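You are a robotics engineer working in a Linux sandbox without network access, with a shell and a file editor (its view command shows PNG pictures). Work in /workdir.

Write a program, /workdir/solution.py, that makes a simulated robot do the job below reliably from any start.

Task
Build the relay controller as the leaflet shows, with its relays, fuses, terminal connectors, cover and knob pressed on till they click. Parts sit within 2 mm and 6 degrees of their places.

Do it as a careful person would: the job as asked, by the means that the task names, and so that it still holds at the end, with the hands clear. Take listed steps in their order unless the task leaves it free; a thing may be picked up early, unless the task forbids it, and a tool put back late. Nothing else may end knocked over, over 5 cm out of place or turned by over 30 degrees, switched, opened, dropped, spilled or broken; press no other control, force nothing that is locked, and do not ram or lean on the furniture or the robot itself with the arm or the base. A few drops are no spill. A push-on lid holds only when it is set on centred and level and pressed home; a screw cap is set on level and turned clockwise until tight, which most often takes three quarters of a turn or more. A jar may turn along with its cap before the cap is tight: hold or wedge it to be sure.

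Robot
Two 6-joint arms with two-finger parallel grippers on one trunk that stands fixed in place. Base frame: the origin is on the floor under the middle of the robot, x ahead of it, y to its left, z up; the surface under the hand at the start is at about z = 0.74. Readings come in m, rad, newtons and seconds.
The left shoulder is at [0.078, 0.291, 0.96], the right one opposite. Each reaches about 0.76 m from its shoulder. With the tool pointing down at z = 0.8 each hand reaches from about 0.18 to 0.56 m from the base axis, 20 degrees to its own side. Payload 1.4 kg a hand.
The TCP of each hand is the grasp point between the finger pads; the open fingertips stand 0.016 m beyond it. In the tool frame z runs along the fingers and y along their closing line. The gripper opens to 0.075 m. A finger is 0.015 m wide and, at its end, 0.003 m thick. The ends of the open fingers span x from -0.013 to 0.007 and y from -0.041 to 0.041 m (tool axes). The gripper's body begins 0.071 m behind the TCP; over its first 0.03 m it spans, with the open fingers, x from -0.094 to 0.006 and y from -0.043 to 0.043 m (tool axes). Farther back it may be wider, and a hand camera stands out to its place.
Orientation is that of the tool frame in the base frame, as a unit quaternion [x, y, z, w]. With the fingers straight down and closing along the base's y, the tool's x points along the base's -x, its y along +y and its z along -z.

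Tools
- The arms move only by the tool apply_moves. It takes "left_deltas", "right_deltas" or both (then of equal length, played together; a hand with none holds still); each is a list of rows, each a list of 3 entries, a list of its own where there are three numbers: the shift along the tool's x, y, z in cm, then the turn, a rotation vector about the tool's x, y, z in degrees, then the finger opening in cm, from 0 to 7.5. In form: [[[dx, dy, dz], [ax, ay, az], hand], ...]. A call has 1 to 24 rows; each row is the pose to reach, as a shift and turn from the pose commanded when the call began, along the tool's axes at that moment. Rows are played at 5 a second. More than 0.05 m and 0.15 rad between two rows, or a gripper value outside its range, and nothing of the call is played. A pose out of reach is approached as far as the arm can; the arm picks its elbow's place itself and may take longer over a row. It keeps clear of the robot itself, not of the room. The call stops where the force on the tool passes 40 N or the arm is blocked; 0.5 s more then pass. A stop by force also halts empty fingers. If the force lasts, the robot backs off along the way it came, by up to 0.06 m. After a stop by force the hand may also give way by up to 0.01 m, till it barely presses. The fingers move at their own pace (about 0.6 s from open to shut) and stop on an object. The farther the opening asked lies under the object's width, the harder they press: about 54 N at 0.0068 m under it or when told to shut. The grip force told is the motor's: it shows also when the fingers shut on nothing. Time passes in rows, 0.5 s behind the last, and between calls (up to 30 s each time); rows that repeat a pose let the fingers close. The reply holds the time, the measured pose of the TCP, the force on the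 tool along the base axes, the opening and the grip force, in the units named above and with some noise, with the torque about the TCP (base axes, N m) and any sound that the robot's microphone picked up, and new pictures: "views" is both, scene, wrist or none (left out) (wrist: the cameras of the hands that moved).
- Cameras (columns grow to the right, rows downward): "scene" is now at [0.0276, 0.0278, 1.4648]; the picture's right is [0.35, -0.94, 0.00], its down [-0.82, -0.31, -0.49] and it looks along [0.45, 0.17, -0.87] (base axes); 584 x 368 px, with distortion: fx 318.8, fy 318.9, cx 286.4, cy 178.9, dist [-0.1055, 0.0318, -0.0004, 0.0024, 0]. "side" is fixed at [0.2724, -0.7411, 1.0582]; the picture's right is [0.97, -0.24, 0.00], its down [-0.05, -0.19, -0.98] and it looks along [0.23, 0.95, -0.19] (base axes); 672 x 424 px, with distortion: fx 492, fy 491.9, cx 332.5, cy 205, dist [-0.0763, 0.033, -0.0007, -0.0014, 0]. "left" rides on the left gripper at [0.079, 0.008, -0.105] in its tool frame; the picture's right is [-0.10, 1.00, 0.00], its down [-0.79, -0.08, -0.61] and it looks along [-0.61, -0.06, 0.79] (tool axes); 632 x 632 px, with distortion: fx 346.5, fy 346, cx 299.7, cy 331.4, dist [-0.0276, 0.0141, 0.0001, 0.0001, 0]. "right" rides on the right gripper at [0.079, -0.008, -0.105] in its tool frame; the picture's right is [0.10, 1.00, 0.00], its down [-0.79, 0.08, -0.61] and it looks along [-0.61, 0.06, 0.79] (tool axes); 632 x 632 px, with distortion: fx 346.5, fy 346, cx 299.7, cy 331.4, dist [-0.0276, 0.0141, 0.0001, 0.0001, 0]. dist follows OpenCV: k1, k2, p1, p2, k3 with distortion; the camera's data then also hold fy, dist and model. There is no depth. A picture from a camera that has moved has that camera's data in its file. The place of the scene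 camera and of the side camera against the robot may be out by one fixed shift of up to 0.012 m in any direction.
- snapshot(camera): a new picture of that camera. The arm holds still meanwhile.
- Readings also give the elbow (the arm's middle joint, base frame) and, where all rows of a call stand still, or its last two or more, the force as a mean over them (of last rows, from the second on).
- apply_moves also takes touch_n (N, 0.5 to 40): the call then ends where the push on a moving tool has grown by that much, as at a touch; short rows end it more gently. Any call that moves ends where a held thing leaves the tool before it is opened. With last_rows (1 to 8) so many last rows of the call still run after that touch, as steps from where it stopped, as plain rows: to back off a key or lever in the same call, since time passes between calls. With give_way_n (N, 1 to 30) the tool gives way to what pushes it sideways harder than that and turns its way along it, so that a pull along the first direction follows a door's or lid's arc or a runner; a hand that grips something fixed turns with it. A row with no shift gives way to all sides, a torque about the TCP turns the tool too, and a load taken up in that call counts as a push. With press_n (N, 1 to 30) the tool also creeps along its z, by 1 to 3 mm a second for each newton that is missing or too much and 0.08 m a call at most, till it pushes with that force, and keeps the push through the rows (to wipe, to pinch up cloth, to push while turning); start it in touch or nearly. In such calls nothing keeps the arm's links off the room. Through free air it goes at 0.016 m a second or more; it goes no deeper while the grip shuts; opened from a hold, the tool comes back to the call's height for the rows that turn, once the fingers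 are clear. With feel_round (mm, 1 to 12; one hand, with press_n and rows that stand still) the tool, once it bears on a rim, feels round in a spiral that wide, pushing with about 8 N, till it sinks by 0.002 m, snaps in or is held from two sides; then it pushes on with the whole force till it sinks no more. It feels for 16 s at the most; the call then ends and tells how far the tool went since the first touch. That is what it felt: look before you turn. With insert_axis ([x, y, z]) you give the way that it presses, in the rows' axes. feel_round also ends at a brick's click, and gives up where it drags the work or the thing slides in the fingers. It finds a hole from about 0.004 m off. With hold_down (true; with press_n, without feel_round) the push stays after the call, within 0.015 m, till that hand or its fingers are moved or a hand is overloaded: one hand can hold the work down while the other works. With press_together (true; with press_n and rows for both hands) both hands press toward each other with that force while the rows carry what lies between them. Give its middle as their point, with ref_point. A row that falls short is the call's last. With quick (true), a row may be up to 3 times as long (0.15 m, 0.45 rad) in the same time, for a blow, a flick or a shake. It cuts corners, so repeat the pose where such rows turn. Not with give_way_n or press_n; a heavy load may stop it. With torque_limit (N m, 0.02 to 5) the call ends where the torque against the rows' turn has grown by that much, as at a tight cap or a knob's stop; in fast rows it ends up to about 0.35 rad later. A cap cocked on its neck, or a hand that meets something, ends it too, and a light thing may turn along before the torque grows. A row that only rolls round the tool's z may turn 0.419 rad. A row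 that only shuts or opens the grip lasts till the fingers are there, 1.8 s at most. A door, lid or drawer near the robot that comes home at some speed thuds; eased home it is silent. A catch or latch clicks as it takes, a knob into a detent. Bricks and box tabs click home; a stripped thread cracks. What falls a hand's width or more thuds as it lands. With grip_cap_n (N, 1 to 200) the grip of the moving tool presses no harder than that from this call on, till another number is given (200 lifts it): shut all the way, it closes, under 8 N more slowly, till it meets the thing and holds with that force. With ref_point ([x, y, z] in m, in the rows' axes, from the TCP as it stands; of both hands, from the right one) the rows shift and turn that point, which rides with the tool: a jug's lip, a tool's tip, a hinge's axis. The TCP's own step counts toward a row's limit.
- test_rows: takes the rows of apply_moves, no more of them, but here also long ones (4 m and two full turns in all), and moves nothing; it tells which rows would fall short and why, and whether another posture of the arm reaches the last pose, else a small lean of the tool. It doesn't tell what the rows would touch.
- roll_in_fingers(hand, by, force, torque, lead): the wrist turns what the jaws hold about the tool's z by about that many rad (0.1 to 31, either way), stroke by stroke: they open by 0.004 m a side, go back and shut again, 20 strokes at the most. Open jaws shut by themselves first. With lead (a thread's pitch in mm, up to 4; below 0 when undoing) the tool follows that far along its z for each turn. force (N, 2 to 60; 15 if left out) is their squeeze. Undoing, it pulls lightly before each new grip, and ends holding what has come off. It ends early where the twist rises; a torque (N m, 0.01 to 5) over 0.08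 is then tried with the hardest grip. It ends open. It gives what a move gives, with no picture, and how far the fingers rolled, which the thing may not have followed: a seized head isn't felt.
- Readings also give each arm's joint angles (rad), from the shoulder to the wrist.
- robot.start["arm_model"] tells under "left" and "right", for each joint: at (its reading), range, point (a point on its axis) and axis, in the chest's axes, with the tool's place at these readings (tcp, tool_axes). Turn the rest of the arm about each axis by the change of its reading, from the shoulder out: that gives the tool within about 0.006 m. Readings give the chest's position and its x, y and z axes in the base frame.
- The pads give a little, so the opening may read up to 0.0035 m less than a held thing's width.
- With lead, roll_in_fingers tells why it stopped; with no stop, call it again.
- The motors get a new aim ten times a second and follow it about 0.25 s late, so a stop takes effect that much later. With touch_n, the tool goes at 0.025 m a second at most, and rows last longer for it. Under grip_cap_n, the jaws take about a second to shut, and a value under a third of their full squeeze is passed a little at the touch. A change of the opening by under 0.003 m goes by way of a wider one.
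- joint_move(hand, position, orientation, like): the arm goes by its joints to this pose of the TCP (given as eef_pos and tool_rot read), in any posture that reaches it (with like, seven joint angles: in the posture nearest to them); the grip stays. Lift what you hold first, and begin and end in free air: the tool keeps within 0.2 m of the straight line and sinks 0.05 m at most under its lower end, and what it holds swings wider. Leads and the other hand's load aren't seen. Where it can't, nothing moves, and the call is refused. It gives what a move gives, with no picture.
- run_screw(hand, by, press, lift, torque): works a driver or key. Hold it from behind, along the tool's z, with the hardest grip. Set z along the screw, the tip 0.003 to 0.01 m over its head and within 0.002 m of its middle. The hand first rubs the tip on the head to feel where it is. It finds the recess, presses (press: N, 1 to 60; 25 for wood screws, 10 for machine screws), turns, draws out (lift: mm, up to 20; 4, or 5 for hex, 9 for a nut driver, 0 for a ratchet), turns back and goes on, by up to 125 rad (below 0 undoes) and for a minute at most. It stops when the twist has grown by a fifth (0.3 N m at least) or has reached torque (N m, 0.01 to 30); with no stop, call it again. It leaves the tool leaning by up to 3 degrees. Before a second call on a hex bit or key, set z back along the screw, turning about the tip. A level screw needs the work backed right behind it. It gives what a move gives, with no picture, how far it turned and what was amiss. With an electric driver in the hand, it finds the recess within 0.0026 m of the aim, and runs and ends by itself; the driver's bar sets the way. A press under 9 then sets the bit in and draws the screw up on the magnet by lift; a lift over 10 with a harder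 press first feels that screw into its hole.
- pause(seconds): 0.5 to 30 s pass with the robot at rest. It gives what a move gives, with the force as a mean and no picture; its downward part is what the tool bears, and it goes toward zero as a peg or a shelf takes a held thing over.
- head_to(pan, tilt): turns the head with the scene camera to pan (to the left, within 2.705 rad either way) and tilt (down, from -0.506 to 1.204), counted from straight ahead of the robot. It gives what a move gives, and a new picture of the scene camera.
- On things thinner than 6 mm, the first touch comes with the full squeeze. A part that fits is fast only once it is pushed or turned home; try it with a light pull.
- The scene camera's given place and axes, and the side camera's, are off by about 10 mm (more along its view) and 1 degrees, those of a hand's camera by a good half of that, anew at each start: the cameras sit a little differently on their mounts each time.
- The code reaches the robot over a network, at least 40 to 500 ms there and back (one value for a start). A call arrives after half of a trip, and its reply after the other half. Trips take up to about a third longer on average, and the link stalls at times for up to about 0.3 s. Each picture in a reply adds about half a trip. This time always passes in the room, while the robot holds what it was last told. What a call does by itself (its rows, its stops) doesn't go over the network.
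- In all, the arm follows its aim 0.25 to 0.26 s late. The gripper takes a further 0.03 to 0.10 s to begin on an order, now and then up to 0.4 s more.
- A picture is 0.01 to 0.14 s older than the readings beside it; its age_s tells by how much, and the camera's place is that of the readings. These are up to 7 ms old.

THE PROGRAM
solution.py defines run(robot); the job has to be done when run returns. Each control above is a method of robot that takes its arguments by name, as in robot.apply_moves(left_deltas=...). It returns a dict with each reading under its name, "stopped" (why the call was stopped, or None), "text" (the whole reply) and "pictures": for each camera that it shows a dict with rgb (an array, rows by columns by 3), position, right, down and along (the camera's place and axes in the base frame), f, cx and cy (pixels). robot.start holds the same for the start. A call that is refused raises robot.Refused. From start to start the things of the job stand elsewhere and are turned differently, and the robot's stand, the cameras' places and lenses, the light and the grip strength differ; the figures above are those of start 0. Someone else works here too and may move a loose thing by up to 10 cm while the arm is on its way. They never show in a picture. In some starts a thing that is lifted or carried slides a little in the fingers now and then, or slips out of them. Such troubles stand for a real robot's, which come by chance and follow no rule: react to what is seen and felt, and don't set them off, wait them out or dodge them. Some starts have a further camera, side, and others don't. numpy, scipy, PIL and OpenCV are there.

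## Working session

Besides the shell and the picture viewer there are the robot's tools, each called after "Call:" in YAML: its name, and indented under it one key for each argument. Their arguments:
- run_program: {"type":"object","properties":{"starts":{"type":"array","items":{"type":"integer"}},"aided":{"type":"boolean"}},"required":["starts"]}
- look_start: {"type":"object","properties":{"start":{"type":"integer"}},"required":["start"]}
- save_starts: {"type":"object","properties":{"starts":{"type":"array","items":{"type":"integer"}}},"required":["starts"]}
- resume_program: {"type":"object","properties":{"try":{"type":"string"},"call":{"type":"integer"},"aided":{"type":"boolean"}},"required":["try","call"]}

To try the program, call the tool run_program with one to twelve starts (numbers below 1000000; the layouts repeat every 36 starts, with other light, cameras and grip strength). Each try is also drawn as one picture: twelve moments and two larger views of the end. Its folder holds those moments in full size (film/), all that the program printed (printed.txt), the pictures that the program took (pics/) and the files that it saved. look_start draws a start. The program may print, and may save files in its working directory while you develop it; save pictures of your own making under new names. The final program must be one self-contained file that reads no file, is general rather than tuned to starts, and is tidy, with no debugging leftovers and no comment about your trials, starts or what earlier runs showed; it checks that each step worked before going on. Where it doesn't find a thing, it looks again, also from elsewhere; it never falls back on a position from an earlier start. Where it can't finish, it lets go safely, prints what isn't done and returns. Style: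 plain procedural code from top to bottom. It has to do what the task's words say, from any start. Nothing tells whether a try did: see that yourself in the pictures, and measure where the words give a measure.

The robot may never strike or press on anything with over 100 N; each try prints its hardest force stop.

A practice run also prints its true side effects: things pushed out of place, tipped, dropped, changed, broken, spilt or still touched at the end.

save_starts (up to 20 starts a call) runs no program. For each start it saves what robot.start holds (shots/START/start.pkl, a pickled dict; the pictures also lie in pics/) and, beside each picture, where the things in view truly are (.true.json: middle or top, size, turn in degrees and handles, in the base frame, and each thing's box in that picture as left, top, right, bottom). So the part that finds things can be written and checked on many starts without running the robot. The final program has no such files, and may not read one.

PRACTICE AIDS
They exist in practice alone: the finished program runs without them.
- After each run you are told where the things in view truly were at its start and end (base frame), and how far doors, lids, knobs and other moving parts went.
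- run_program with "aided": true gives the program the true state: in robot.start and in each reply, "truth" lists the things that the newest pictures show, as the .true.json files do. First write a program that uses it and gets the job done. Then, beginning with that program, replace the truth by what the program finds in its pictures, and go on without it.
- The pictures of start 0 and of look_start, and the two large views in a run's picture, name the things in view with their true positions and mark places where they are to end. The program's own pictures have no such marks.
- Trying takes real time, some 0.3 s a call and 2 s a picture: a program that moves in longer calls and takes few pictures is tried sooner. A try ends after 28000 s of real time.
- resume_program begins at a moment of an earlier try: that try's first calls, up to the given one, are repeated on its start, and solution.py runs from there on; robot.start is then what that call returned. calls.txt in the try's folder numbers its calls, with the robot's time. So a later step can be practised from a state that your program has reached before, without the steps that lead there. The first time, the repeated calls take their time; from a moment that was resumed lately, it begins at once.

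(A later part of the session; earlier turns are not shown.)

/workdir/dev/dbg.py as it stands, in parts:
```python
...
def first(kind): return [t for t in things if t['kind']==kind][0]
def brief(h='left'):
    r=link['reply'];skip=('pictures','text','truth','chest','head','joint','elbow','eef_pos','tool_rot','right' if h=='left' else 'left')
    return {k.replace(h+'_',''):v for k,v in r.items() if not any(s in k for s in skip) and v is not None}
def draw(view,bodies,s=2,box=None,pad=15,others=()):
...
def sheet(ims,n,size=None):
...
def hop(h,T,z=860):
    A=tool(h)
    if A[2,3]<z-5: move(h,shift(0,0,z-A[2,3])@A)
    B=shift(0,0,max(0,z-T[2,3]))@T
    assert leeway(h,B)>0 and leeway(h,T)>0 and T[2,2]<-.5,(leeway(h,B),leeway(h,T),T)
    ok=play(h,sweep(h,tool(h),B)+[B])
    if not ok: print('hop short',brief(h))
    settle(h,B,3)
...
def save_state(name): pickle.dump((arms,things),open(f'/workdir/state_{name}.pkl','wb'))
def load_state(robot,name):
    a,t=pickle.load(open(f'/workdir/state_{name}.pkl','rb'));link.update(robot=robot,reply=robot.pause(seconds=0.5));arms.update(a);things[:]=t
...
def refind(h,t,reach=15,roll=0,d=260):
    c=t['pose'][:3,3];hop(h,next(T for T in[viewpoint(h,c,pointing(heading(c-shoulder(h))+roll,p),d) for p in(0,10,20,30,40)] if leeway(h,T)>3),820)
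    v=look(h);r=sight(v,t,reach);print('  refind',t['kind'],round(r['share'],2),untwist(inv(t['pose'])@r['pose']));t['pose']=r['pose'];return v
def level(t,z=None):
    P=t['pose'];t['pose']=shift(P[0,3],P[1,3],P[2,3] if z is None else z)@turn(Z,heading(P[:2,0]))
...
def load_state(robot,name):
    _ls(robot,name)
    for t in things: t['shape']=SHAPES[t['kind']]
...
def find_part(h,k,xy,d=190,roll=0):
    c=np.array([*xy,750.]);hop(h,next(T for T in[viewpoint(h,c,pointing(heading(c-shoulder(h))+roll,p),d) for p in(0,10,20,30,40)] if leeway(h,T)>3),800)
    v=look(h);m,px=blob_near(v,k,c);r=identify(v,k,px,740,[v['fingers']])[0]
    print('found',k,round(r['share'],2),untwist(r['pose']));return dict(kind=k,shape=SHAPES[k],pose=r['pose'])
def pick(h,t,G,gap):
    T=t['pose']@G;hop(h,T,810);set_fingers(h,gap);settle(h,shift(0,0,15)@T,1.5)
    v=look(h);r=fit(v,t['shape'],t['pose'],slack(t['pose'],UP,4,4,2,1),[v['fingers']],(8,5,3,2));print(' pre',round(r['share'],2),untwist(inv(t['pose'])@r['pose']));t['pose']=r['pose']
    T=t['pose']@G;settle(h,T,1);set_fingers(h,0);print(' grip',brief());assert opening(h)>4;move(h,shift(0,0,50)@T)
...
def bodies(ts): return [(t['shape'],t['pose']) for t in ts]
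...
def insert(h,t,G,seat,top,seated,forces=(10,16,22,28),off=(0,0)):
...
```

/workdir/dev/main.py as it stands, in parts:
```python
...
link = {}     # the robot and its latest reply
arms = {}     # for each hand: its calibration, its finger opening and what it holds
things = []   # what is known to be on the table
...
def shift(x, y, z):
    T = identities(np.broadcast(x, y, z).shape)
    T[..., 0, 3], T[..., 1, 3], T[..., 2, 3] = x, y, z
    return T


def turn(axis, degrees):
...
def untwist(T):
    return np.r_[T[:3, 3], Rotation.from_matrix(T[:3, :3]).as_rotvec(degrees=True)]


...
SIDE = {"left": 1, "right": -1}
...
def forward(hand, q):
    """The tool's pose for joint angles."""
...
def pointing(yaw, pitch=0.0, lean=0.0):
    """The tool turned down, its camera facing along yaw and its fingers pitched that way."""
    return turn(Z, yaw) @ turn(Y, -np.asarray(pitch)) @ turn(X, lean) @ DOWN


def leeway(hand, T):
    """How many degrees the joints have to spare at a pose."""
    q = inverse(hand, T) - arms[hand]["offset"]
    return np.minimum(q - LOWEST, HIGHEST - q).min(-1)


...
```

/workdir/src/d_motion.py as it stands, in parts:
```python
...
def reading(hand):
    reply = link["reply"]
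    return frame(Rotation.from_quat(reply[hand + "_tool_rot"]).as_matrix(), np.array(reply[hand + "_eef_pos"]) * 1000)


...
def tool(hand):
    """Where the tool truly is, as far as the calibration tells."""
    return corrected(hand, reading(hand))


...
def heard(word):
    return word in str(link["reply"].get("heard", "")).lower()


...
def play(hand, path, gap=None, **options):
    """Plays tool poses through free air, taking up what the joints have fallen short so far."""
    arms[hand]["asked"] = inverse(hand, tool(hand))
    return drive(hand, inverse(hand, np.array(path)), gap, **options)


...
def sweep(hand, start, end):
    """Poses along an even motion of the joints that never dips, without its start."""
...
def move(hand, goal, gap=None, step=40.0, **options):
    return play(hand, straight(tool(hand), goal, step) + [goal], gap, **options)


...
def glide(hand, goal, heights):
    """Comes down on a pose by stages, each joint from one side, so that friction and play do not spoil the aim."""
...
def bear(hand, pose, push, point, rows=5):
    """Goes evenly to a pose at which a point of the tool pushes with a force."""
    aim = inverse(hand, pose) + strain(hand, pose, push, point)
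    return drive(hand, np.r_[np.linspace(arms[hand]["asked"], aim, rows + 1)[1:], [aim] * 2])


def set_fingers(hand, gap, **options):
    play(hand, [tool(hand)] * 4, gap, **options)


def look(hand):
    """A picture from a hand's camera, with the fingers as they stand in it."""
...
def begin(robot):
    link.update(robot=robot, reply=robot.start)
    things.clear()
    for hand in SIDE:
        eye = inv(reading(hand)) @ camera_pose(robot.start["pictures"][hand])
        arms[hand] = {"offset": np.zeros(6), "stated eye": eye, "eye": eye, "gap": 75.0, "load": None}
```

View /workdir/lay_a.png

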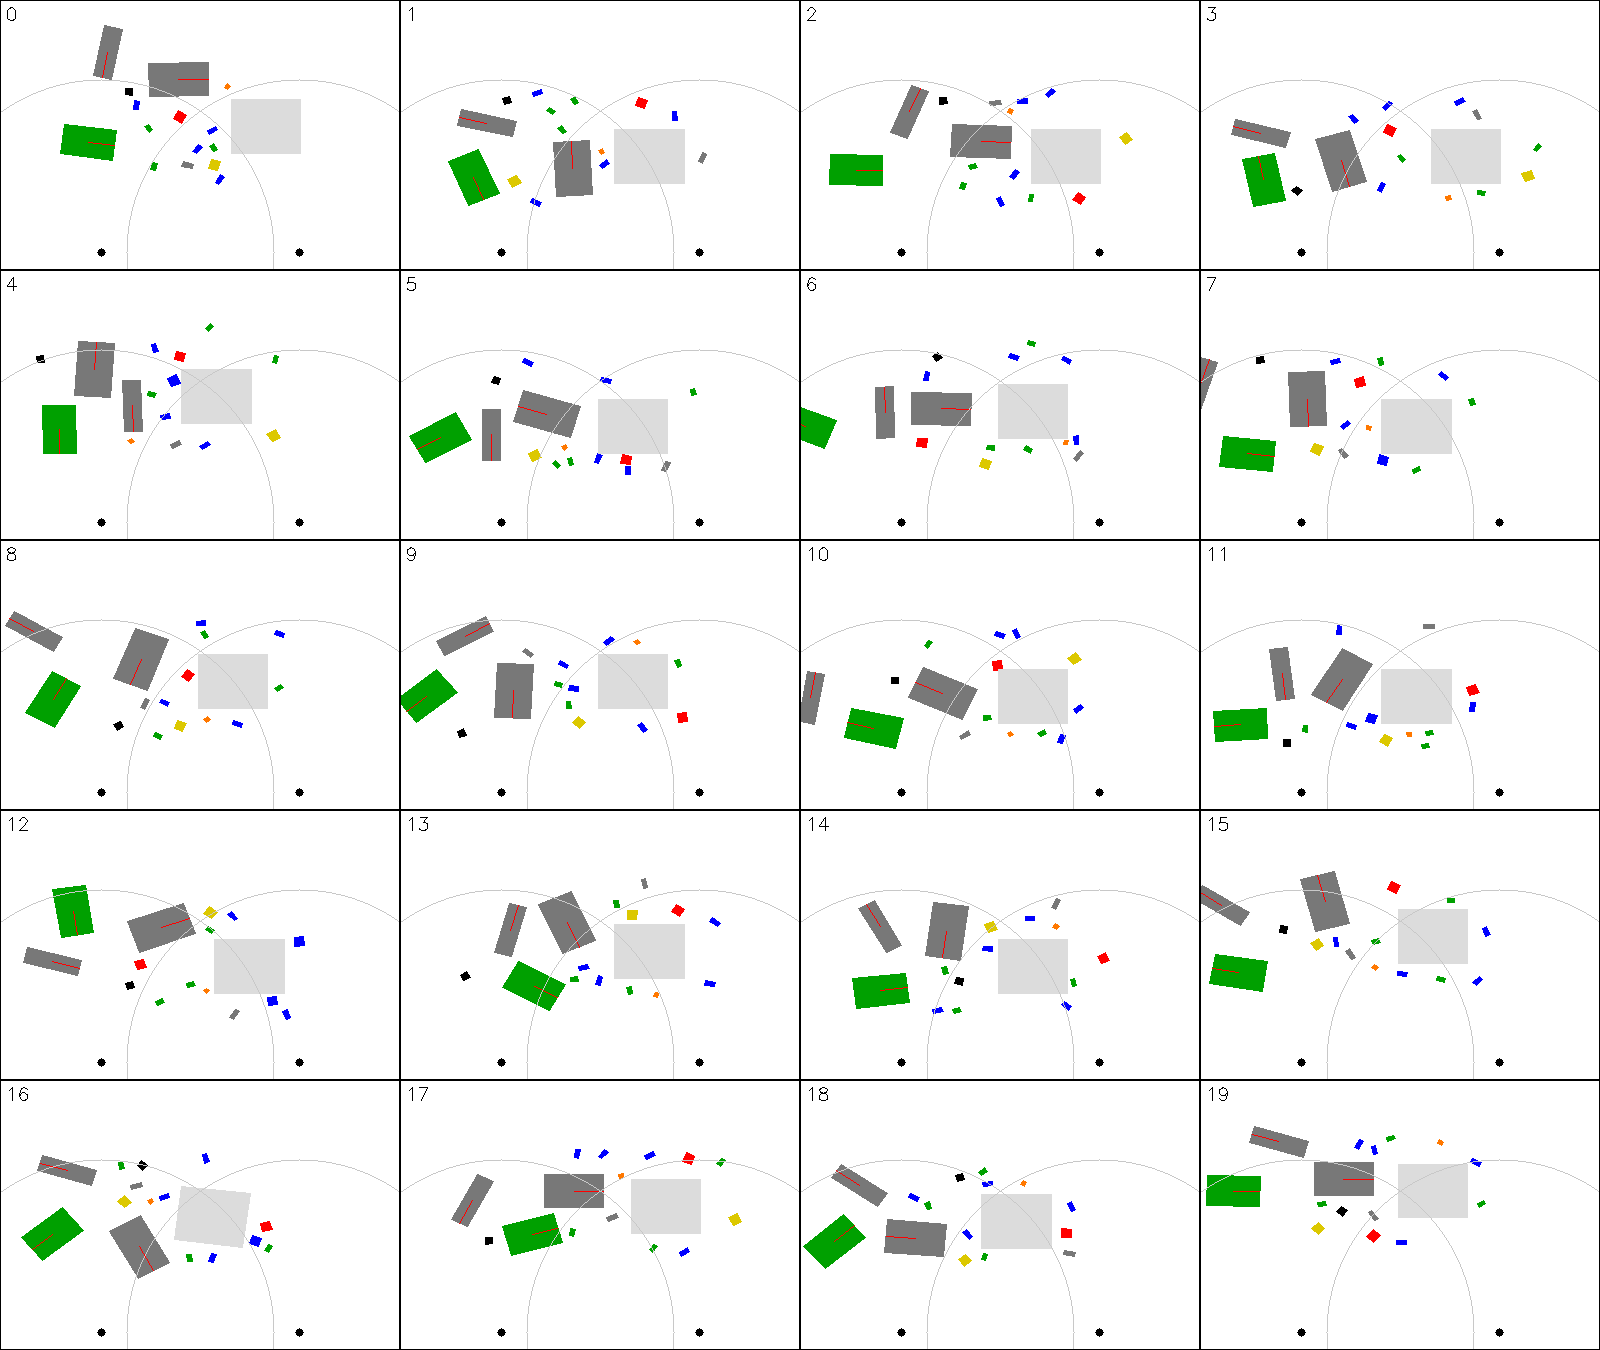

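```bash
cd /workdir; cat tools/lay.py; ls runs | tail -5; cat runs/026_start24/printed.txt | tail -30; python -c "
import json;d=json.load(open('shots/24/pics/000_scene.true.json'));print(json.dumps(d)[:1500])"
```

```text
import json,glob,pickle,numpy as np,cv2
def things(s):
    T={}
    for f in glob.glob(f'/workdir/shots/{s}/pics/*.true.json'):
        for t in json.load(open(f))['things']:
            T[(t['name'],tuple(t['centre']))]=t
    return sorted(T.values(),key=lambda t:t['name'])
if __name__=='__main__':
  ims=[]
  for s in range(36):
    T=things(s)
    st=pickle.load(open(f'shots/{s}/start.pkl','rb'))
    print(s,len(T),list(st['pictures']),[ (t['name'].split()[-1][:4],t['centre'],t['yaw'],t['tilt']) for t in T if 'controller' in t['name'] or 'tray' in t['name']], [(t['name'],t['tilt']) for t in T if t['tilt'] and 'fuse' not in t['name']],[t['tilt'] for t in T if 'fuse' in t['name']])
    im=np.full((270,400,3),255,np.uint8)
    def P(x,y): return (int(200-y*330),int(270-x*300))
    for t in T:
        a=np.radians(t['yaw']);c=np.array(t['centre'][:2]);sx,sy=t['size'][:2]
        if t['tilt']: sx=sy
        R=np.array([[np.cos(a),-np.sin(a)],[np.sin(a),np.cos(a)]])
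        pts=[P(*(c+R@np.array([i*sx/2,j*sy/2]))) for i,j in((1,1),(1,-1),(-1,-1),(-1,1))]
        col={'blue':(255,0,0),'green':(0,160,0),'grey':(120,120,120),'red':(0,0,255),'yellow':(0,200,220),'orange':(0,120,255),'black':(0,0,0),'white':(220,220,220)}[t['name'].split()[0]]
        cv2.fillPoly(im,[np.array(pts)],col)
        if 'controller' in t['name']: cv2.line(im,P(*c),P(*(c+R@np.array([sx/2,0]))),(0,0,255),1)
    for y in(.3,-.3): cv2.circle(im,P(.06,y),4,(0,0,0),-1); cv2.circle(im,P(.06,y),int(.55*315),(200,200,200),1)
    cv2.putText(im,str(s),(5,20),0,.6,(0,0,0));cv2.rectangle(im,(0,0),(399,269),(0,0,0))
    ims.append(im)
  cv2.imwrite('lay_a.png',np.vstack([np.hstack(ims[i:i+4]) for i in range(0,20,4)]))
  cv2.imwrite('lay_b.png',np.vstack([np.hstack(ims[i:i+4]) for i in range(20,36,4)]))
022_start24
023_start24
024_start24
025_start24
026_start24
[ 0.8 -0.1  0.7 -0.1  0.4 -0. ] {'clock': 374.9, 'force': [-1.1, -0.7, 1.9], 'torque': [0.02, 0.02, 0.07], 'finger_gap': 0.042, 'grasp_force': 0.1}
{'clock': 376.6, 'force': [-1.0, -0.4, 0.2], 'mean force': [-0.81, -0.22, 0.82], 'torque': [0.04, -0.01, -0.01], 'finger_gap': 0.0275, 'grasp_force': 53.4}
 in hand 0.52 [ 1.2 -0.1  3.3 -0.1 -3.2 -0. ]
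 board 0.73 [-1.   1.   1.  -0.1 -0.4  0.2]
  land [-1.7 -0.3  6.6 -0.1 -0.3 -0.2] [ 0.6 -0.5  5.4] [0.73, 1.1, 3.94] [0.02, -0.01, -0.04] None None
  slide [-1.3 -0.3  6.8 -0.2 -0.2 -0.2] [ 1.8 -0.1  5. ] [-0.76, -0.83, 3.98] [-0.03, 0.0, 0.0] None None
  slide [ 0.6  0.1  5.5 -0.  -0.3  0.2] [3.8 0.2 3.8] [-0.85, -1.45, 2.8] [-0.06, 0.0, 0.03] None None
  8 [ 6.1 -0.1  3.9 -1.3 -1.   0.1] [4.8 0.3 1.2] [-0.69, -0.87, 7.93] [-0.05, 0.06, 0.01] None None
  12 [ 6.2  0.   2.3 -1.5 -0.9  0.2] [ 5.   0.1 -1.1] [0.7, 0.35, 10.58] [-0.1, 0.04, 0.02] None None
  16 [ 6.2  0.1  1.4 -1.4 -0.7  0.2] [ 5.   0.1 -2.8] [-2.29, -0.97, 16.13] [-0.12, 0.01, -0.05] None None
  21 [ 6.1 -0.1  0.1  0.4 -3.2 -0.4] [ 5.9  0.5 -3.7] [-0.26, -0.21, 20.8] [-0.14, 0.01, -0.02] None None
  unloaded [ 3.2  0.2  1.  -0.2 -0.2  0. ] [0.43, 0.11, 1.3]
 board 0.77 [ 0.8 -0.2  0.2 -0.1 -0.  -0.3]
seated 0.43 [ 0.6  0.5  3.5  0.4 -0.   0.2] 422.8
{"time_s": 0.0, "things": [{"name": "grey controller housing", "centre": [0.318, 0.168, 0.751], "size": [0.18, 0.108, 0.022], "yaw": 3.0, "tilt": 0, "foot_top_z": [0.74, 0.762], "box": [237, 141, 301, 219]}, {"name": "green controller board", "centre": [0.322, 0.513, 0.768], "size": [0.16, 0.1, 0.056], "yaw": -93.0, "tilt": 0, "foot_top_z": [0.74, 0.796], "box": [115, 116, 184, 167]}, {"name": "blue plug-in relay", "centre": [0.36, 0.064, 0.756], "size": [0.014, 0.029, 0.032], "yaw": -28.0, "tilt": 0, "foot_top_z": [0.74, 0.772], "box": [311, 165, 323, 181]}, {"name": "blue plug-in relay", "centre": [0.418, 0.075, 0.756], "size": [0.014, 0.029, 0.032], "yaw": -72.0, "tilt": 0, "foot_top_z": [0.74, 0.772], "box": [316, 145, 323, 160]}, {"name": "blue plug-in relay", "centre": [0.251, -0.013, 0.756], "size": [0.014, 0.029, 0.032], "yaw": 126.0, "tilt": 0, "foot_top_z":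 [0.74, 0.772], "box": [331, 217, 341, 233]}, {"name": "blue plug-in relay", "centre": [0.609, -0.032, 0.756], "size": [0.014, 0.029, 0.032], "yaw": 130.0, "tilt": 0, "foot_top_z": [0.74, 0.772], "box": [371, 97, 383, 112]}, {"name": "yellow blade fuse", "centre": [0.541, -0.26, 0.744], "size": [0.009, 0.029, 0.029], "yaw": 22.0, "tilt": 90, "foot_top_z": [0.74, 0.749], "box": [452, 145, 463, 156]}, {"name": "red blade fuse", "centre": [0.48, 0.041, 0.744], "size": [0.009, 0.029, 0.029], "yaw": -96.0, "tilt": 90, "foot_top_z": [0.74, 0.749], "box": [331, 133, 345, 146]}, {"name": "green terminal connector", "centr
```

```bash
cd /workdir; cat > solution.py <<'E'
import sys; sys.path.insert(0,'/workdir/dev')
from dbg import *
def run(robot):
    load_state(robot,'g');h='left';B=first('board');H=first('housing');t=first('red fuse');seat=shift(37,0,1)
    print([(x['kind'],untwist(x['pose'])) for x in things])
    up=B['pose'][:3,2];pt=np.array([1.3,0,16.])
    T=B['pose']@shift(37,0,33)@pointing(180)@shift(*-pt)
    if leeway(h,T)<3: T=B['pose']@shift(37,0,33)@pointing(-90)@shift(*-pt)
    hop(h,T,840);set_fingers(h,0);glide(h,T,(20,8,3));P=shift(0,0,-3)@forward(h,arms[h]['asked'])
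    for F in (4,10,15,20,25,30):
        ok=bear(h,P,-F*up,pt,4);print(F,ok,untwist(inv(T)@tool(h)),brief());P=shift(0,0,-1)@P
        if heard('snap') or not ok: break
    bear(h,tool(h),0*up,pt,5);move(h,shift(0,0,40)@T);set_fingers(h,75)
    C=first('cover');refind(h,C,25);level(C,740)
    print('cover',untwist(C['pose']))
    save_state('h')
E
```

```text
(no output)
```

Call:
resume_program:
  try: "026_start24"
  call: 269

```text
start 24: the program ran to its end; ended at 462 s after 20 calls; force stops 0; side effects: none; picture: runs/027_start24/film.png
truly, at the start (base frame, m): grey controller housing middle [0.318, 0.168, 0.751], turned 3.0 degrees; green controller board middle [0.322, 0.513, 0.768], turned -93.0 degrees; blue plug-in relay middle [0.36, 0.064, 0.756], turned -28.0 degrees; blue plug-in relay middle [0.418, 0.075, 0.756], turned -72.0 degrees; blue plug-in relay middle [0.251, -0.013, 0.756], turned 126.0 degrees; blue plug-in relay middle [0.609, -0.032, 0.756], turned 130.0 degrees; yellow blade fuse middle [0.541, -0.26, 0.744], turned 22.0 degrees; red blade fuse middle [0.48, 0.041, 0.744], turned -96.0 degrees; green terminal connector middle [0.5, 0.103, 0.752], turned -106.0 degrees; green terminal connector middle [0.22, -0.269, 0.752], turned -159.0 degrees; green terminal connector middle [0.409, -0.294, 0.752], turned 49.0 degrees; orange terminal connector middle [0.532, -0.098, 0.752], turned 151.0 degrees; grey terminal connector middle [0.335, -0.323, 0.752], turned -79.0 degrees; grey controller cover middle [0.546, 0.308, 0.758], turned 99.0 degrees; black knob middle [0.371, 0.004, 0.748], turned -88.0 degrees; white parts tray middle [0.38, -0.15, 0.746], turned -90.0 degrees
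truly, at the end (base frame, m): grey controller housing middle [0.408, 0.241, 0.751], turned 88.0 degrees; green controller board middle [0.408, 0.241, 0.777], turned 88.0 degrees; blue plug-in relay middle [0.36, 0.064, 0.756], turned -28.0 degrees; blue plug-in relay middle [0.418, 0.075, 0.756], turned -72.0 degrees; blue plug-in relay middle [0.251, -0.013, 0.756], turned 126.0 degrees; blue plug-in relay middle [0.609, -0.032, 0.756], turned 130.0 degrees; yellow blade fuse middle [0.541, -0.26, 0.744], turned 22.0 degrees; red blade fuse middle [0.409, 0.278, 0.767], turned -92.0 degrees; green terminal connector middle [0.449, 0.239, 0.764], turned 89.0 degrees; green terminal connector middle [0.22, -0.269, 0.752], turned -159.0 degrees; green terminal connector middle [0.409, -0.294, 0.752], turned 49.0 degrees; orange terminal connector middle [0.532, -0.098, 0.752], turned 151.0 degrees; grey terminal connector middle [0.335, -0.323, 0.752], turned -79.0 degrees; grey controller cover middle [0.546, 0.308, 0.758], turned 99.0 degrees; black knob middle [0.371, 0.004, 0.748], turned -88.0 degrees; leaflet middle [0.747, 0.107, 0.873], turned -89.0 degrees
[('housing', array([409. , 251.7, 737.7,   0. ,   2.5,  88.9])), ('board', array([404.4, 251.6, 751. ,  -0.3,  -0.4,  89.1])), ('relay', array([360.,  64., 740.,   0.,   0., -28.])), ('relay', array([418.,  75., 740.,   0.,   0., -72.])), ('relay', array([251., -13., 740.,   0.,   0., 126.])), ('relay', array([609., -32., 740.,   0.,   0., 130.])), ('yellow fuse', array([ 541., -260.,  740.,    0.,    0.,   22.])), ('red fuse', array([480.,  41., 740.,  -0.,  -0., -96.])), ('green connector', array([ 500.,  103.,  740.,   -0.,   -0., -106.])), ('green connector', array([ 220., -269.,  740.,   -0.,   -0., -159.])),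 ('green connector', array([ 409., -294.,  740.,    0.,    0.,   49.])), ('orange connector', array([532., -98., 740.,   0.,   0., 151.])), ('grey connector', array([ 335., -323.,  740.,    0.,    0.,  -79.])), ('cover', array([546., 308., 740.,   0.,   0.,  99.])), ('knob', array([371.,   4., 740.,   0.,   0., -88.])), ('tray', array([ 380., -150.,  740.,    0.,    0.,  -90.])), ('green connector', array([446.2, 251.1, 750.6,  -0.4,   0.1,  89.2])), ('red fuse', array([405. , 288.6, 752. ,  -0.3,  -0.4,  89.1]))]
4 True [-0.3 -4.4  4.2  1.   0.3 -0.1] {'clock': 443.1, 'force': [-0.1, 0.3, 4.3], 'mean force': [-0.62, -0.19, 4.7], 'torque': [-0.03, -0.02, -0.02], 'finger_gap': 0.0001, 'grasp_force': 41.1}
10 True [-1.3 -5.4  5.5  1.1  0.1 -0.1] {'clock': 445.0, 'force': [-0.9, -0.7, 7.6], 'mean force': [-1.02, 0.09, 8.7], 'torque': [0.03, 0.0, 0.0], 'finger_gap': 0.0001, 'grasp_force': 41.3}
15 True [-1.3 -7.6  8.   2.   0.1 -0.1] {'clock': 447.0, 'force': [0.4, 0.0, 13.7], 'mean force': [0.32, -0.03, 12.86], 'torque': [0.05, 0.0, 0.0], 'finger_gap': 0.0001, 'grasp_force': 40.8}
20 True [-0.8 -7.6  9.3  1.7 -0.1 -0.2] {'clock': 448.9, 'force': [-0.3, -0.3, 18.7], 'mean force': [0.24, -0.22, 18.65], 'torque': [0.07, 0.02, 0.0], 'finger_gap': 0.0001, 'grasp_force': 40.7}
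25 True [-1.2 -7.2 10.3  1.7 -0.1 -0.1] {'clock': 450.9, 'force': [0.4, -0.2, 24.0], 'mean force': [0.29, 0.18, 23.2], 'torque': [0.03, 0.02, -0.01], 'finger_gap': 0.0001, 'grasp_force': 40.9, 'heard': 'snap'}
  refind cover 0.93 [14.4 -1.5 -0.3 -0.1 -0.1  0.4]
cover [545.3 322.4 740.    0.    0.   99.4]
```

```bash
cd /workdir; tail -4 runs/027_start24/calls.txt | cut -c1-200; python -c "
import json
for t in json.load(open('shots/24/pics/000_scene.true.json'))['things']:
    if t['name'].split()[-1] in ('knob','cover','tray','leaflet'): print(t)"
```

```text
286 459.7 s apply_moves
287 460.8 s apply_moves
288 462.0 s apply_moves
289 462.2 s snapshot
{'name': 'grey controller cover', 'centre': [0.546, 0.308, 0.758], 'size': [0.17, 0.054, 0.037], 'yaw': 99.0, 'tilt': 0, 'foot_top_z': [0.74, 0.777], 'box': [217, 74, 283, 106]}
{'name': 'black knob', 'centre': [0.371, 0.004, 0.748], 'size': [0.022, 0.022, 0.016], 'yaw': -88.0, 'tilt': 0, 'foot_top_z': [0.74, 0.756], 'box': [336, 173, 346, 184]}
{'name': 'white parts tray', 'centre': [0.38, -0.15, 0.746], 'size': [0.21, 0.18, 0.013], 'yaw': -90.0, 'tilt': 0, 'foot_top_z': [0.74, 0.753], 'box': [352, 149, 453, 244]}
```

```bash
cd /workdir; cat > solution.py <<'E'
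import sys; sys.path.insert(0,'/workdir/dev')
from dbg import *
def run(robot):
    load_state(robot,'h');h='left';B=first('board');H=first('housing');seated=[H,things[-1],things[-2]]
    C=first('cover');G=shift(0,0,36.5-13+16)@pointing(0)
    if leeway(h,C['pose']@G)<2: G=G@turn(Z,180);print('flipped')
    print(leeway(h,C['pose']@G),leeway(h,B['pose']@G))
    pick(h,C,G,72);move(h,shift(0,0,60)@tool(h))
    insert(h,C,G,shift(0,0,5.4),14,seated,forces=(6,12,18,24,30,36))
    save_state('i')
    K=find_part(h,'knob',(371+10,4+12));cv2.imwrite('knob.png',draw(look(h),bodies([K]),6,pad=25))
    things.append(K);save_state('j')
E
```

```text
(no output)
```

Call:
resume_program:
  try: "027_start24"
  call: 289

```text
start 24: the program ran to its end; ended at 534 s after 49 calls; force stops 0; side effects: none; picture: runs/028_start24/film.png
truly, at the start (base frame, m): grey controller housing middle [0.318, 0.168, 0.751], turned 3.0 degrees; green controller board middle [0.322, 0.513, 0.768], turned -93.0 degrees; blue plug-in relay middle [0.36, 0.064, 0.756], turned -28.0 degrees; blue plug-in relay middle [0.418, 0.075, 0.756], turned -72.0 degrees; blue plug-in relay middle [0.251, -0.013, 0.756], turned 126.0 degrees; blue plug-in relay middle [0.609, -0.032, 0.756], turned 130.0 degrees; yellow blade fuse middle [0.541, -0.26, 0.744], turned 22.0 degrees; red blade fuse middle [0.48, 0.041, 0.744], turned -96.0 degrees; green terminal connector middle [0.5, 0.103, 0.752], turned -106.0 degrees; green terminal connector middle [0.22, -0.269, 0.752], turned -159.0 degrees; green terminal connector middle [0.409, -0.294, 0.752], turned 49.0 degrees; orange terminal connector middle [0.532, -0.098, 0.752], turned 151.0 degrees; grey terminal connector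 middle [0.335, -0.323, 0.752], turned -79.0 degrees; grey controller cover middle [0.546, 0.308, 0.758], turned 99.0 degrees; black knob middle [0.371, 0.004, 0.748], turned -88.0 degrees; white parts tray middle [0.38, -0.15, 0.746], turned -90.0 degrees
truly, at the end (base frame, m): grey controller housing middle [0.408, 0.239, 0.751], turned 88.0 degrees; blue plug-in relay middle [0.36, 0.064, 0.756], turned -28.0 degrees; blue plug-in relay middle [0.418, 0.075, 0.756], turned -72.0 degrees; blue plug-in relay middle [0.251, -0.013, 0.756], turned 126.0 degrees; blue plug-in relay middle [0.609, -0.032, 0.756], turned 130.0 degrees; yellow blade fuse middle [0.541, -0.26, 0.744], turned 22.0 degrees; green terminal connector middle [0.22, -0.269, 0.752], turned -159.0 degrees; green terminal connector middle [0.409, -0.294, 0.752], turned 49.0 degrees; orange terminal connector middle [0.532, -0.098, 0.752], turned 151.0 degrees; grey terminal connector middle [0.335, -0.323, 0.752], turned -79.0 degrees; grey controller cover middle [0.402, 0.239, 0.778], turned 85.0 degrees; black knob middle [0.371, 0.004, 0.748], turned -88.0 degrees; white parts tray middle [0.38, -0.15, 0.746], turned -90.0 degrees; leaflet middle [0.747, 0.107, 0.873], turned -89.0 degrees
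24.39860120524021 26.137486738906745
 pre 0.98 [-0.6  1.9 -0.2 -0.   0.2 -0.1]
 grip {'clock': 479.1, 'force': [0.0, 0.7, 0.0], 'mean force': [-0.67, -0.2, 0.19], 'torque': [-0.05, -0.05, -0.01], 'finger_gap': 0.0538, 'grasp_force': 52.6}
 in hand 0.78 [ 0.5 -0.   2.6 -0.1 -0.3  0. ]
 board 0.4 [-3.4 -0.  -1.2 -0.1  0.1 -1.6]
  land [-1.2  0.9 12.3  1.1 -1.6 -0.7] [ 0.8  0.7 14. ] [-1.09, -0.81, 5.73] [0.36, 0.02, 0.01] None None
  slide [ 3.3  1.2  5.6 -0.2 -2.8 -0.5] [5.2 0.4 7.5] [0.46, 0.16, 1.13] [-0.12, 0.11, -0.02] None None
  slide [-1.5  1.6  7.1  0.  -0.  -1.4] [-2.6  0.1  6.7] [0.0, 1.12, -0.66] [0.0, 0.02, 0.0] None None
  slide [ 0.1  0.3  4.5  0.2 -2.  -0.4] [ 0.6 -1.1  6.3] [-1.14, -0.14, 0.38] [-0.07, 0.06, -0.01] None None
  6 [-1.4  1.4  6.9  0.3 -0.  -1.3] [-0.2 -0.2  5.9] [0.38, 0.0, 2.98] [-0.21, 0.1, 0.0] None None
  12 [-1.3  2.1  3.3  1.1  2.2 -0.6] [0.7 1.  1.7] [1.0, 1.17, 6.97] [-0.19, 0.04, -0.05] None None
  18 [-1.2  2.6  2.4  1.5  1.4 -0.8] [1.2 1.2 1. ] [-0.14, 0.78, 13.64] [-0.13, 0.03, -0.02] None None
  24 [-1.   2.6  2.1  1.7  1.2 -0.7] [1.8 1.7 0.1] [-0.11, 0.68, 20.05] [0.08, -0.06, 0.04] None None
  30 [ 0.1  2.7 -1.3  2.5  1.3 -0.3] [ 1.9  4.3 -1.9] [0.99, 0.79, 25.52] [-0.01, 0.06, 0.04] None None
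  36 [ 2.7  6.3 -8.5  1.5 -1.3 -0.4] [ 2.4  6.8 -5.8] [0.34, 0.83, 30.28] [0.07, 0.1, 0.06] None None
  unloaded [1.1 0.4 2.  0.9 0.3 0.2] [-0.95, -0.11, 5.92]
 board 0.24 [-0.9  0.5  2.6  0.5  1.6  0.7]
seated 0.93 [ 0.5  4.1  1.6 -1.2  0.8 -3. ] 526.7
found knob 0.72 [373.   11.1 740.5   2.9   0.7  59.2]
```

```bash
cd /workdir; ls runs/028_start24/pics | grep png; python - <<'E'
import sys;sys.path.insert(0,'dev')
from dbg import *
d='runs/028_start24/'
fs=sorted(glob.glob(d+'pics/*.png'))
ims=[cv2.imread(d+'hover_cover.png'),cv2.imread(fs[1]),cv2.imread(fs[2]),cv2.imread(fs[-4]),cv2.imread(fs[-3]),cv2.imread(d+'knob.png')]
cv2.imwrite('v.png',sheet(ims,3,(560,560)))
E
```

```text
341_left.png
348_left.png
360_left.png
366_left.png
368_left.png
370_left.png
372_left.png
374_left.png
376_left.png
378_left.png
380_left.png
382_left.png
384_left.png
389_left.png
392_left.png
393_left.png
```

View /workdir/v.png

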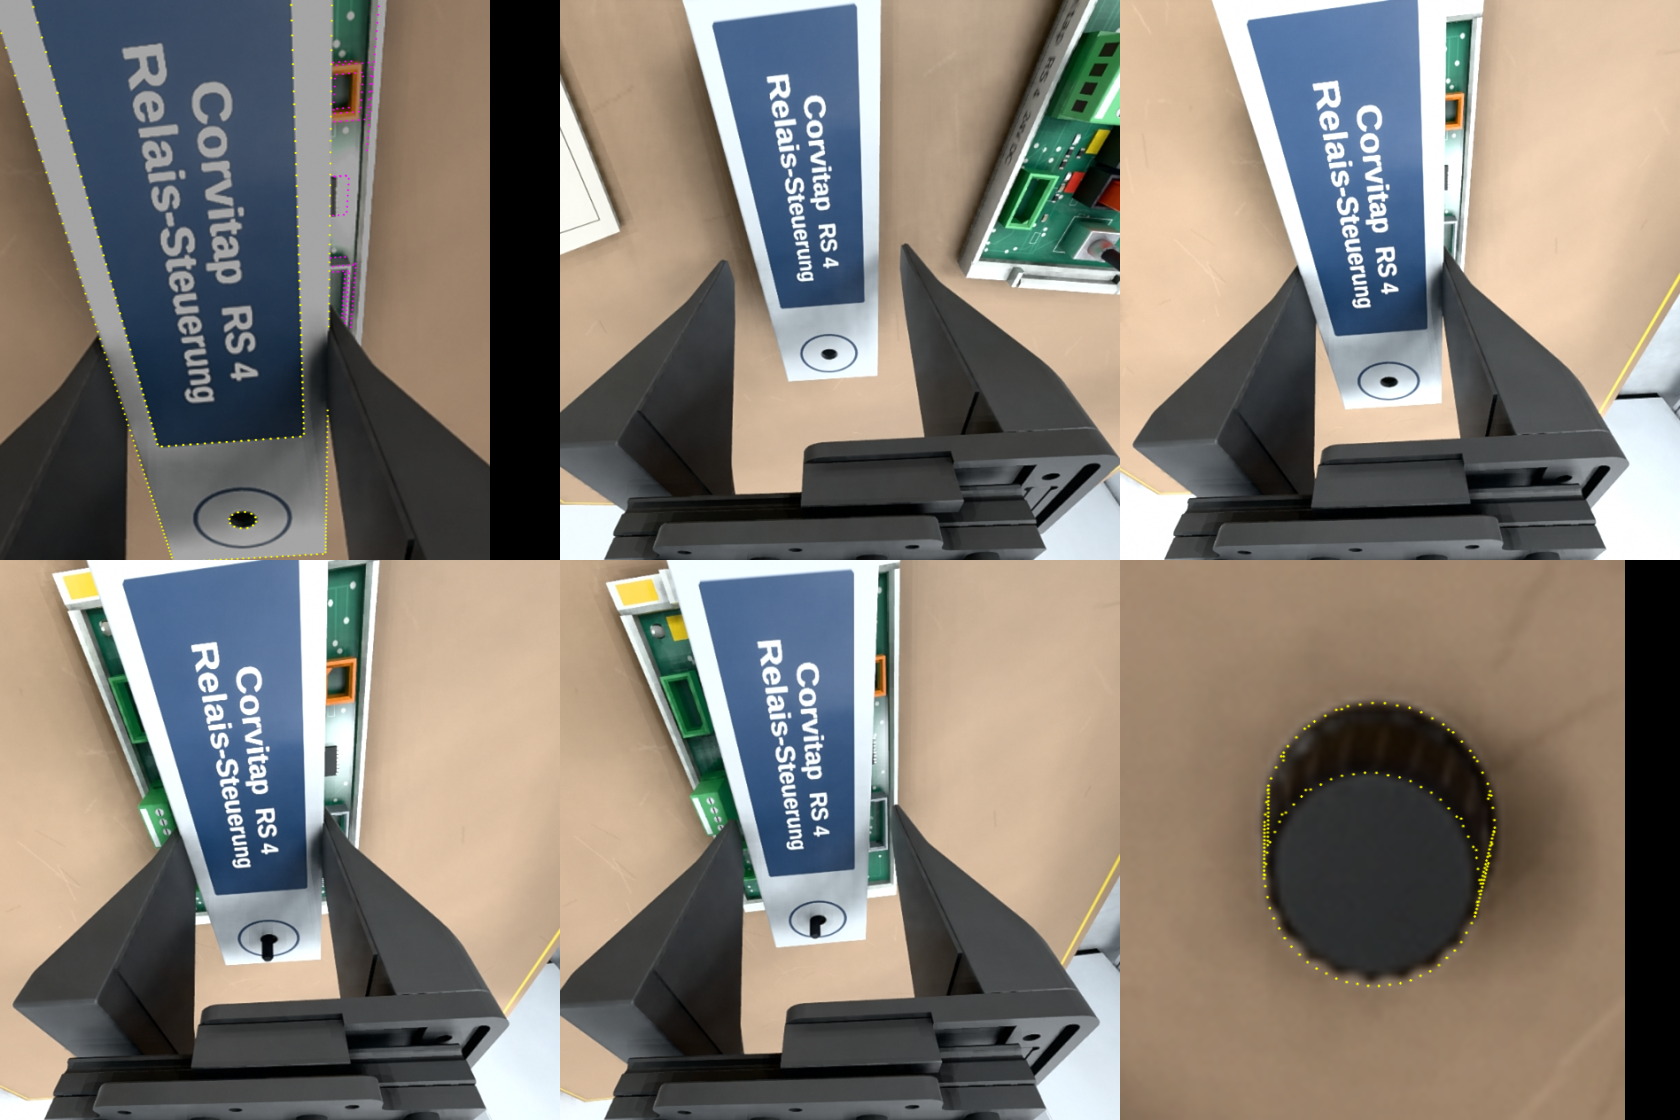

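```bash
cd /workdir; for d in runs/00[1-8]*; do echo $d $(ls $d/pics | grep -c png) $(ls $d/pics | grep scene.png | tr '\n' ' '); done; grep -rh "would\|fall short" runs/*/printed.txt | cut -c1-400 | head -5
```

```text
runs/002_start1 4 000_scene.png
runs/004_start0 10 000_scene.png 011_scene.png
runs/005_start24 44 000_scene.png
runs/005_start7 60 000_scene.png
runs/006_start7 60 000_scene.png
runs/007_start14 88 000_scene.png
runs/007_start24 83 000_scene.png
runs/007_start30 88 000_scene.png
runs/008_start0 30 000_scene.png
runs/008_start24 16 000_scene.png
NOTE 0.0231 ["left hand out of reach, approached as far as the arm can: row 2 (row 2: the arm would meet the robot's body; short by 0.022 m and 0.0 rad)", "left joints allow a turn about the tool's z of: [0.524, 0.0]"] ['stopped', 'text', 'left hand out of reach, approached as far as the arm can', "left joints allow a turn about the tool's z of", 'truth', 'pictures'] [ 1.25  0.39  2.1   0.67  1.83
NOTE 0.0218 ["left hand out of reach, approached as far as the arm can: row 11 (row 11: the arm would meet the robot's body; short by 0.003 m and 0.122 rad)", "left joints allow a turn about the tool's z of: [0.873, 0.0]"] ['stopped', 'text', 'left hand out of reach, approached as far as the arm can', "left joints allow a turn about the tool's z of", 'truth', 'pictures'] [ 1.42  0.51  1.73  0.91  
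NOTE 0.0481 ["left hand out of reach, approached as far as the arm can: row 1 (row 1: the arm would meet the robot's body; short by 0.009 m and 0.122 rad)", "left joints allow a turn about the tool's z of: [0.873, 0.0]"] ['stopped', 'text', 'left hand out of reach, approached as far as the arm can', "left joints allow a turn about the tool's z of", 'truth', 'pictures'] [ 1.42  0.59  1.79  0.77  1.
NOTE 0.0153 ["left hand out of reach, approached as far as the arm can: row 1 (row 1: the arm would meet the robot's body; short by 0.012 m and 0.0 rad)", "left joints allow a turn about the tool's z of: [0.524, 0.0]"] ['stopped', 'text', 'left hand out of reach, approached as far as the arm can', "left joints allow a turn about the tool's z of", 'truth', 'pictures'] [ 0.97  0.23  2.34  0.62  1.83
NOTE None ["row 6 (row 6: the arm would meet the robot's body; short by 0.01 m and 0.035 rad)"]
```

```bash
cd /workdir; cat > solution.py <<'E'
import sys; sys.path.insert(0,'/workdir/dev')
from dbg import *
def run(robot):
    t0=time.time();begin(robot)
    for h in SIDE:
        s=SIDE[h];T=shift(170,s*520,1000)@pointing(s*63)
        print(leeway(h,T),play(h,sweep(h,tool(h),T)+[T]))
    out=[]
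    for pan,tilt in ((0.15,0.9),(0.6,0.9),(-0.4,0.9)):
        r=robot.head_to(pan=pan,tilt=tilt);out.append((r['pictures']['scene'],r.get('truth')))
    pickle.dump(out,open('survey.pkl','wb'))
    h='left';link['reply']=r;A=reading(h);res=[]
    if abs(robot.start['left_eef_pos'][0]*1e4)%2<2:
        rng=np.random.default_rng(int(abs(robot.start['left_eef_pos'][0]*1e4)))
        while len(res)<60:
            p=np.array([rng.uniform(150,330),rng.uniform(-120,420),rng.uniform(760,860)])
            T=shift(*p)@pointing(rng.uniform(-180,180),rng.choice([0,0,20,47,-43]))
            if leeway(h,T)<2: continue
            B=shift(330,330,950)@pointing(0);C=shift(0,0,100)@T
            rows=[[(d[:3]/10).tolist(),d[3:].tolist(),7.5] for d in (untwist(inv(A)@B),untwist(inv(A)@T))]
            try: x=robot.test_rows(left_deltas=rows)['text']
            except robot.Refused as e: x='REF'+str(e)
            res.append((T,x))
        pickle.dump(res,open('reach.pkl','wb'))
    print(time.time()-t0,time.strftime('%X'))
E
```

```text
(no output)
```

Call:
run_program:
  starts: [46,43,65,91]
  aided: true

```text
start 46: the program ran to its end; ended at 14 s after 65 calls; force stops 0; side effects: none; picture: runs/029_start46/film.png
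truly, at the start (base frame, m): grey controller housing middle [0.389, 0.173, 0.751], turned 66.0 degrees; green controller board middle [0.273, 0.383, 0.768], turned 77.0 degrees; blue plug-in relay middle [0.588, -0.05, 0.756], turned 111.0 degrees; blue plug-in relay middle [0.236, -0.186, 0.756], turned -109.0 degrees; blue plug-in relay middle [0.338, -0.238, 0.756], turned -140.0 degrees; blue plug-in relay middle [0.583, 0.0, 0.756], turned -24.0 degrees; yellow blade fuse middle [0.504, -0.226, 0.744], turned 128.0 degrees; red blade fuse middle [0.482, 0.008, 0.749], turned -174.0 degrees; green terminal connector middle [0.553, 0.217, 0.752], turned -39.0 degrees; green terminal connector middle [0.256, -0.128, 0.752], turned -61.0 degrees; green terminal connector middle [0.308, 0.039, 0.752], turned 97.0 degrees; orange terminal connector middle [0.253, -0.031, 0.752], turned -142.0 degrees; grey terminal connector middle [0.249, 0.106, 0.752], turned -55.0 degrees; grey controller cover middle [0.374, 0.573, 0.758], turned -10.0 degrees; black knob middle [0.432, 0.319, 0.748], turned 90.0 degrees; white parts tray middle [0.38, -0.1, 0.746], turned -90.0 degrees
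truly, at the end (base frame, m): grey controller housing middle [0.389, 0.173, 0.751], turned 66.0 degrees; green controller board middle [0.273, 0.383, 0.768], turned 77.0 degrees; blue plug-in relay middle [0.588, -0.05, 0.756], turned 111.0 degrees; blue plug-in relay middle [0.236, -0.186, 0.756], turned -109.0 degrees; blue plug-in relay middle [0.338, -0.238, 0.756], turned -140.0 degrees; blue plug-in relay middle [0.583, 0.0, 0.756], turned -24.0 degrees; yellow blade fuse middle [0.504, -0.226, 0.744], turned 128.0 degrees; red blade fuse middle [0.482, 0.008, 0.749], turned -174.0 degrees; green terminal connector middle [0.553, 0.217, 0.752], turned -39.0 degrees; green terminal connector middle [0.256, -0.128, 0.752], turned -61.0 degrees; green terminal connector middle [0.308, 0.039, 0.752], turned 97.0 degrees; orange terminal connector middle [0.253, -0.031, 0.752], turned -142.0 degrees; grey terminal connector middle [0.249, 0.106, 0.752], turned -55.0 degrees; grey controller cover middle [0.374, 0.573, 0.758], turned -10.0 degrees; black knob middle [0.432, 0.319, 0.748], turned 90.0 degrees
7.865455401776643 True
7.865455401776643 True
22.82455015182495 22:25:20

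start 43: the program ran to its end; ended at 18 s after 65 calls; force stops 0; side effects: none; picture: runs/029_start43/film.png
truly, at the start (base frame, m): grey controller housing middle [0.469, 0.28, 0.751], turned -178.0 degrees; green controller board middle [0.288, 0.461, 0.768], turned -96.0 degrees; blue plug-in relay middle [0.266, 0.051, 0.747], turned 76.0 degrees; blue plug-in relay middle [0.594, 0.196, 0.756], turned 14.0 degrees; blue plug-in relay middle [0.382, 0.165, 0.756], turned 44.0 degrees; blue plug-in relay middle [0.546, -0.132, 0.756], turned -47.0 degrees; yellow blade fuse middle [0.302, 0.252, 0.744], turned -112.0 degrees; red blade fuse middle [0.526, 0.121, 0.744], turned -165.0 degrees; green terminal connector middle [0.595, 0.058, 0.752], turned 11.0 degrees; green terminal connector middle [0.234, -0.05, 0.752], turned -66.0 degrees; green terminal connector middle [0.46, -0.218, 0.752], turned 17.0 degrees; orange terminal connector middle [0.374, 0.095, 0.747], turned -98.0 degrees; grey terminal connector middle [0.289, 0.172, 0.752], turned -143.0 degrees; grey controller cover middle [0.52, 0.606, 0.758], turned -19.0 degrees; black knob middle [0.6, 0.424, 0.748], turned 97.0 degrees; white parts tray middle [0.38, -0.05, 0.746], turned -90.0 degrees
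truly, at the end (base frame, m): grey controller housing middle [0.469, 0.28, 0.751], turned -178.0 degrees; green controller board middle [0.288, 0.461, 0.768], turned -96.0 degrees; blue plug-in relay middle [0.266, 0.051, 0.747], turned 76.0 degrees; blue plug-in relay middle [0.594, 0.196, 0.756], turned 14.0 degrees; blue plug-in relay middle [0.382, 0.165, 0.756], turned 44.0 degrees; blue plug-in relay middle [0.546, -0.132, 0.756], turned -47.0 degrees; yellow blade fuse middle [0.302, 0.252, 0.744], turned -112.0 degrees; red blade fuse middle [0.526, 0.121, 0.744], turned -165.0 degrees; green terminal connector middle [0.595, 0.058, 0.752], turned 11.0 degrees; green terminal connector middle [0.234, -0.05, 0.752], turned -66.0 degrees; green terminal connector middle [0.46, -0.218, 0.752], turned 17.0 degrees; orange terminal connector middle [0.374, 0.095, 0.747], turned -98.0 degrees; grey terminal connector middle [0.289, 0.172, 0.752], turned -143.0 degrees; grey controller cover middle [0.52, 0.606, 0.758], turned -19.0 degrees; black knob middle [0.6, 0.424, 0.748], turned 97.0 degrees
7.865455401776643 True
7.865455401776643 True
25.77841544151306 22:25:21

start 65: the program ran to its end; ended at 22 s after 65 calls; force stops 0; side effects: none; picture: runs/029_start65/film.png
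truly, at the start (base frame, m): grey controller housing middle [0.441, 0.105, 0.751], turned -98.0 degrees; green controller board middle [0.356, 0.436, 0.768], turned -114.0 degrees; blue plug-in relay middle [0.541, 0.091, 0.756], turned -71.0 degrees; blue plug-in relay middle [0.583, 0.01, 0.756], turned -66.0 degrees; blue plug-in relay middle [0.288, -0.216, 0.756], turned 25.0 degrees; blue plug-in relay middle [0.273, -0.271, 0.756], turned -94.0 degrees; yellow blade fuse middle [0.443, -0.098, 0.761], turned 180.0 degrees; red blade fuse middle [0.541, -0.052, 0.744], turned -142.0 degrees; green terminal connector middle [0.335, 0.166, 0.752], turned 138.0 degrees; green terminal connector middle [0.294, -0.065, 0.752], turned 71.0 degrees; green terminal connector middle [0.536, 0.027, 0.752], turned -161.0 degrees; orange terminal connector middle [0.263, -0.105, 0.752], turned -164.0 degrees; grey terminal connector middle [0.611, -0.306, 0.752], turned 173.0 degrees; grey controller cover middle [0.492, 0.367, 0.758], turned -93.0 degrees; black knob middle [0.594, 0.356, 0.748], turned -36.0 degrees; white parts tray middle [0.43, -0.2, 0.746], turned -90.0 degrees
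truly, at the end (base frame, m): grey controller housing middle [0.441, 0.105, 0.751], turned -98.0 degrees; green controller board middle [0.356, 0.436, 0.768], turned -114.0 degrees; blue plug-in relay middle [0.541, 0.091, 0.756], turned -71.0 degrees; blue plug-in relay middle [0.583, 0.01, 0.756], turned -66.0 degrees; blue plug-in relay middle [0.288, -0.216, 0.756], turned 25.0 degrees; blue plug-in relay middle [0.273, -0.271, 0.756], turned -94.0 degrees; yellow blade fuse middle [0.443, -0.098, 0.761], turned 180.0 degrees; red blade fuse middle [0.541, -0.052, 0.744], turned -142.0 degrees; green terminal connector middle [0.335, 0.166, 0.752], turned 138.0 degrees; green terminal connector middle [0.294, -0.065, 0.752], turned 71.0 degrees; green terminal connector middle [0.536, 0.027, 0.752], turned -161.0 degrees; orange terminal connector middle [0.263, -0.105, 0.752], turned -164.0 degrees; grey terminal connector middle [0.611, -0.306, 0.752], turned 173.0 degrees; grey controller cover middle [0.492, 0.367, 0.758], turned -93.0 degrees; black knob middle [0.594, 0.356, 0.748], turned -36.0 degrees
7.865455401776643 True
7.865455401776643 True
27.534108638763428 22:25:24

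start 91: the program ran to its end; ended at 17 s after 65 calls; force stops 0; side effects: none; picture: runs/029_start91/film.png
truly, at the start (base frame, m): grey controller housing middle [0.57, 0.17, 0.751], turned -90.0 degrees; green controller board middle [0.53, 0.506, 0.768], turned -91.0 degrees; blue plug-in relay middle [0.624, -0.23, 0.756], turned 153.0 degrees; blue plug-in relay middle [0.359, -0.003, 0.756], turned -178.0 degrees; blue plug-in relay middle [0.685, 0.125, 0.756], turned 58.0 degrees; blue plug-in relay middle [0.666, 0.077, 0.756], turned 103.0 degrees; yellow blade fuse middle [0.405, 0.249, 0.744], turned -46.0 degrees; red blade fuse middle [0.38, 0.08, 0.744], turned -132.0 degrees; green terminal connector middle [0.487, 0.236, 0.752], turned -79.0 degrees; green terminal connector middle [0.488, -0.247, 0.752], turned -63.0 degrees; green terminal connector middle [0.706, 0.028, 0.752], turned -70.0 degrees; orange terminal connector middle [0.691, -0.123, 0.752], turned 147.0 degrees; grey terminal connector middle [0.448, 0.081, 0.752], turned -144.0 degrees; grey controller cover middle [0.694, 0.367, 0.758], turned 73.0 degrees; black knob middle [0.462, 0.176, 0.748], turned 141.0 degrees; white parts tray middle [0.53, -0.1, 0.746], turned -90.0 degrees
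truly, at the end (base frame, m): grey controller housing middle [0.57, 0.17, 0.751], turned -90.0 degrees; green controller board middle [0.53, 0.506, 0.768], turned -91.0 degrees; blue plug-in relay middle [0.624, -0.23, 0.756], turned 153.0 degrees; blue plug-in relay middle [0.359, -0.003, 0.756], turned -178.0 degrees; blue plug-in relay middle [0.685, 0.125, 0.756], turned 58.0 degrees; blue plug-in relay middle [0.666, 0.077, 0.756], turned 103.0 degrees; yellow blade fuse middle [0.405, 0.249, 0.744], turned -46.0 degrees; red blade fuse middle [0.38, 0.08, 0.744], turned -132.0 degrees; green terminal connector middle [0.487, 0.236, 0.752], turned -79.0 degrees; green terminal connector middle [0.488, -0.247, 0.752], turned -63.0 degrees; green terminal connector middle [0.706, 0.028, 0.752], turned -70.0 degrees; orange terminal connector middle [0.691, -0.123, 0.752], turned 147.0 degrees; grey terminal connector middle [0.448, 0.081, 0.752], turned -144.0 degrees; grey controller cover middle [0.694, 0.367, 0.758], turned 73.0 degrees; black knob middle [0.462, 0.176, 0.748], turned 141.0 degrees
7.865455401776643 True
7.865455401776643 True
24.97700834274292 22:25:22
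```

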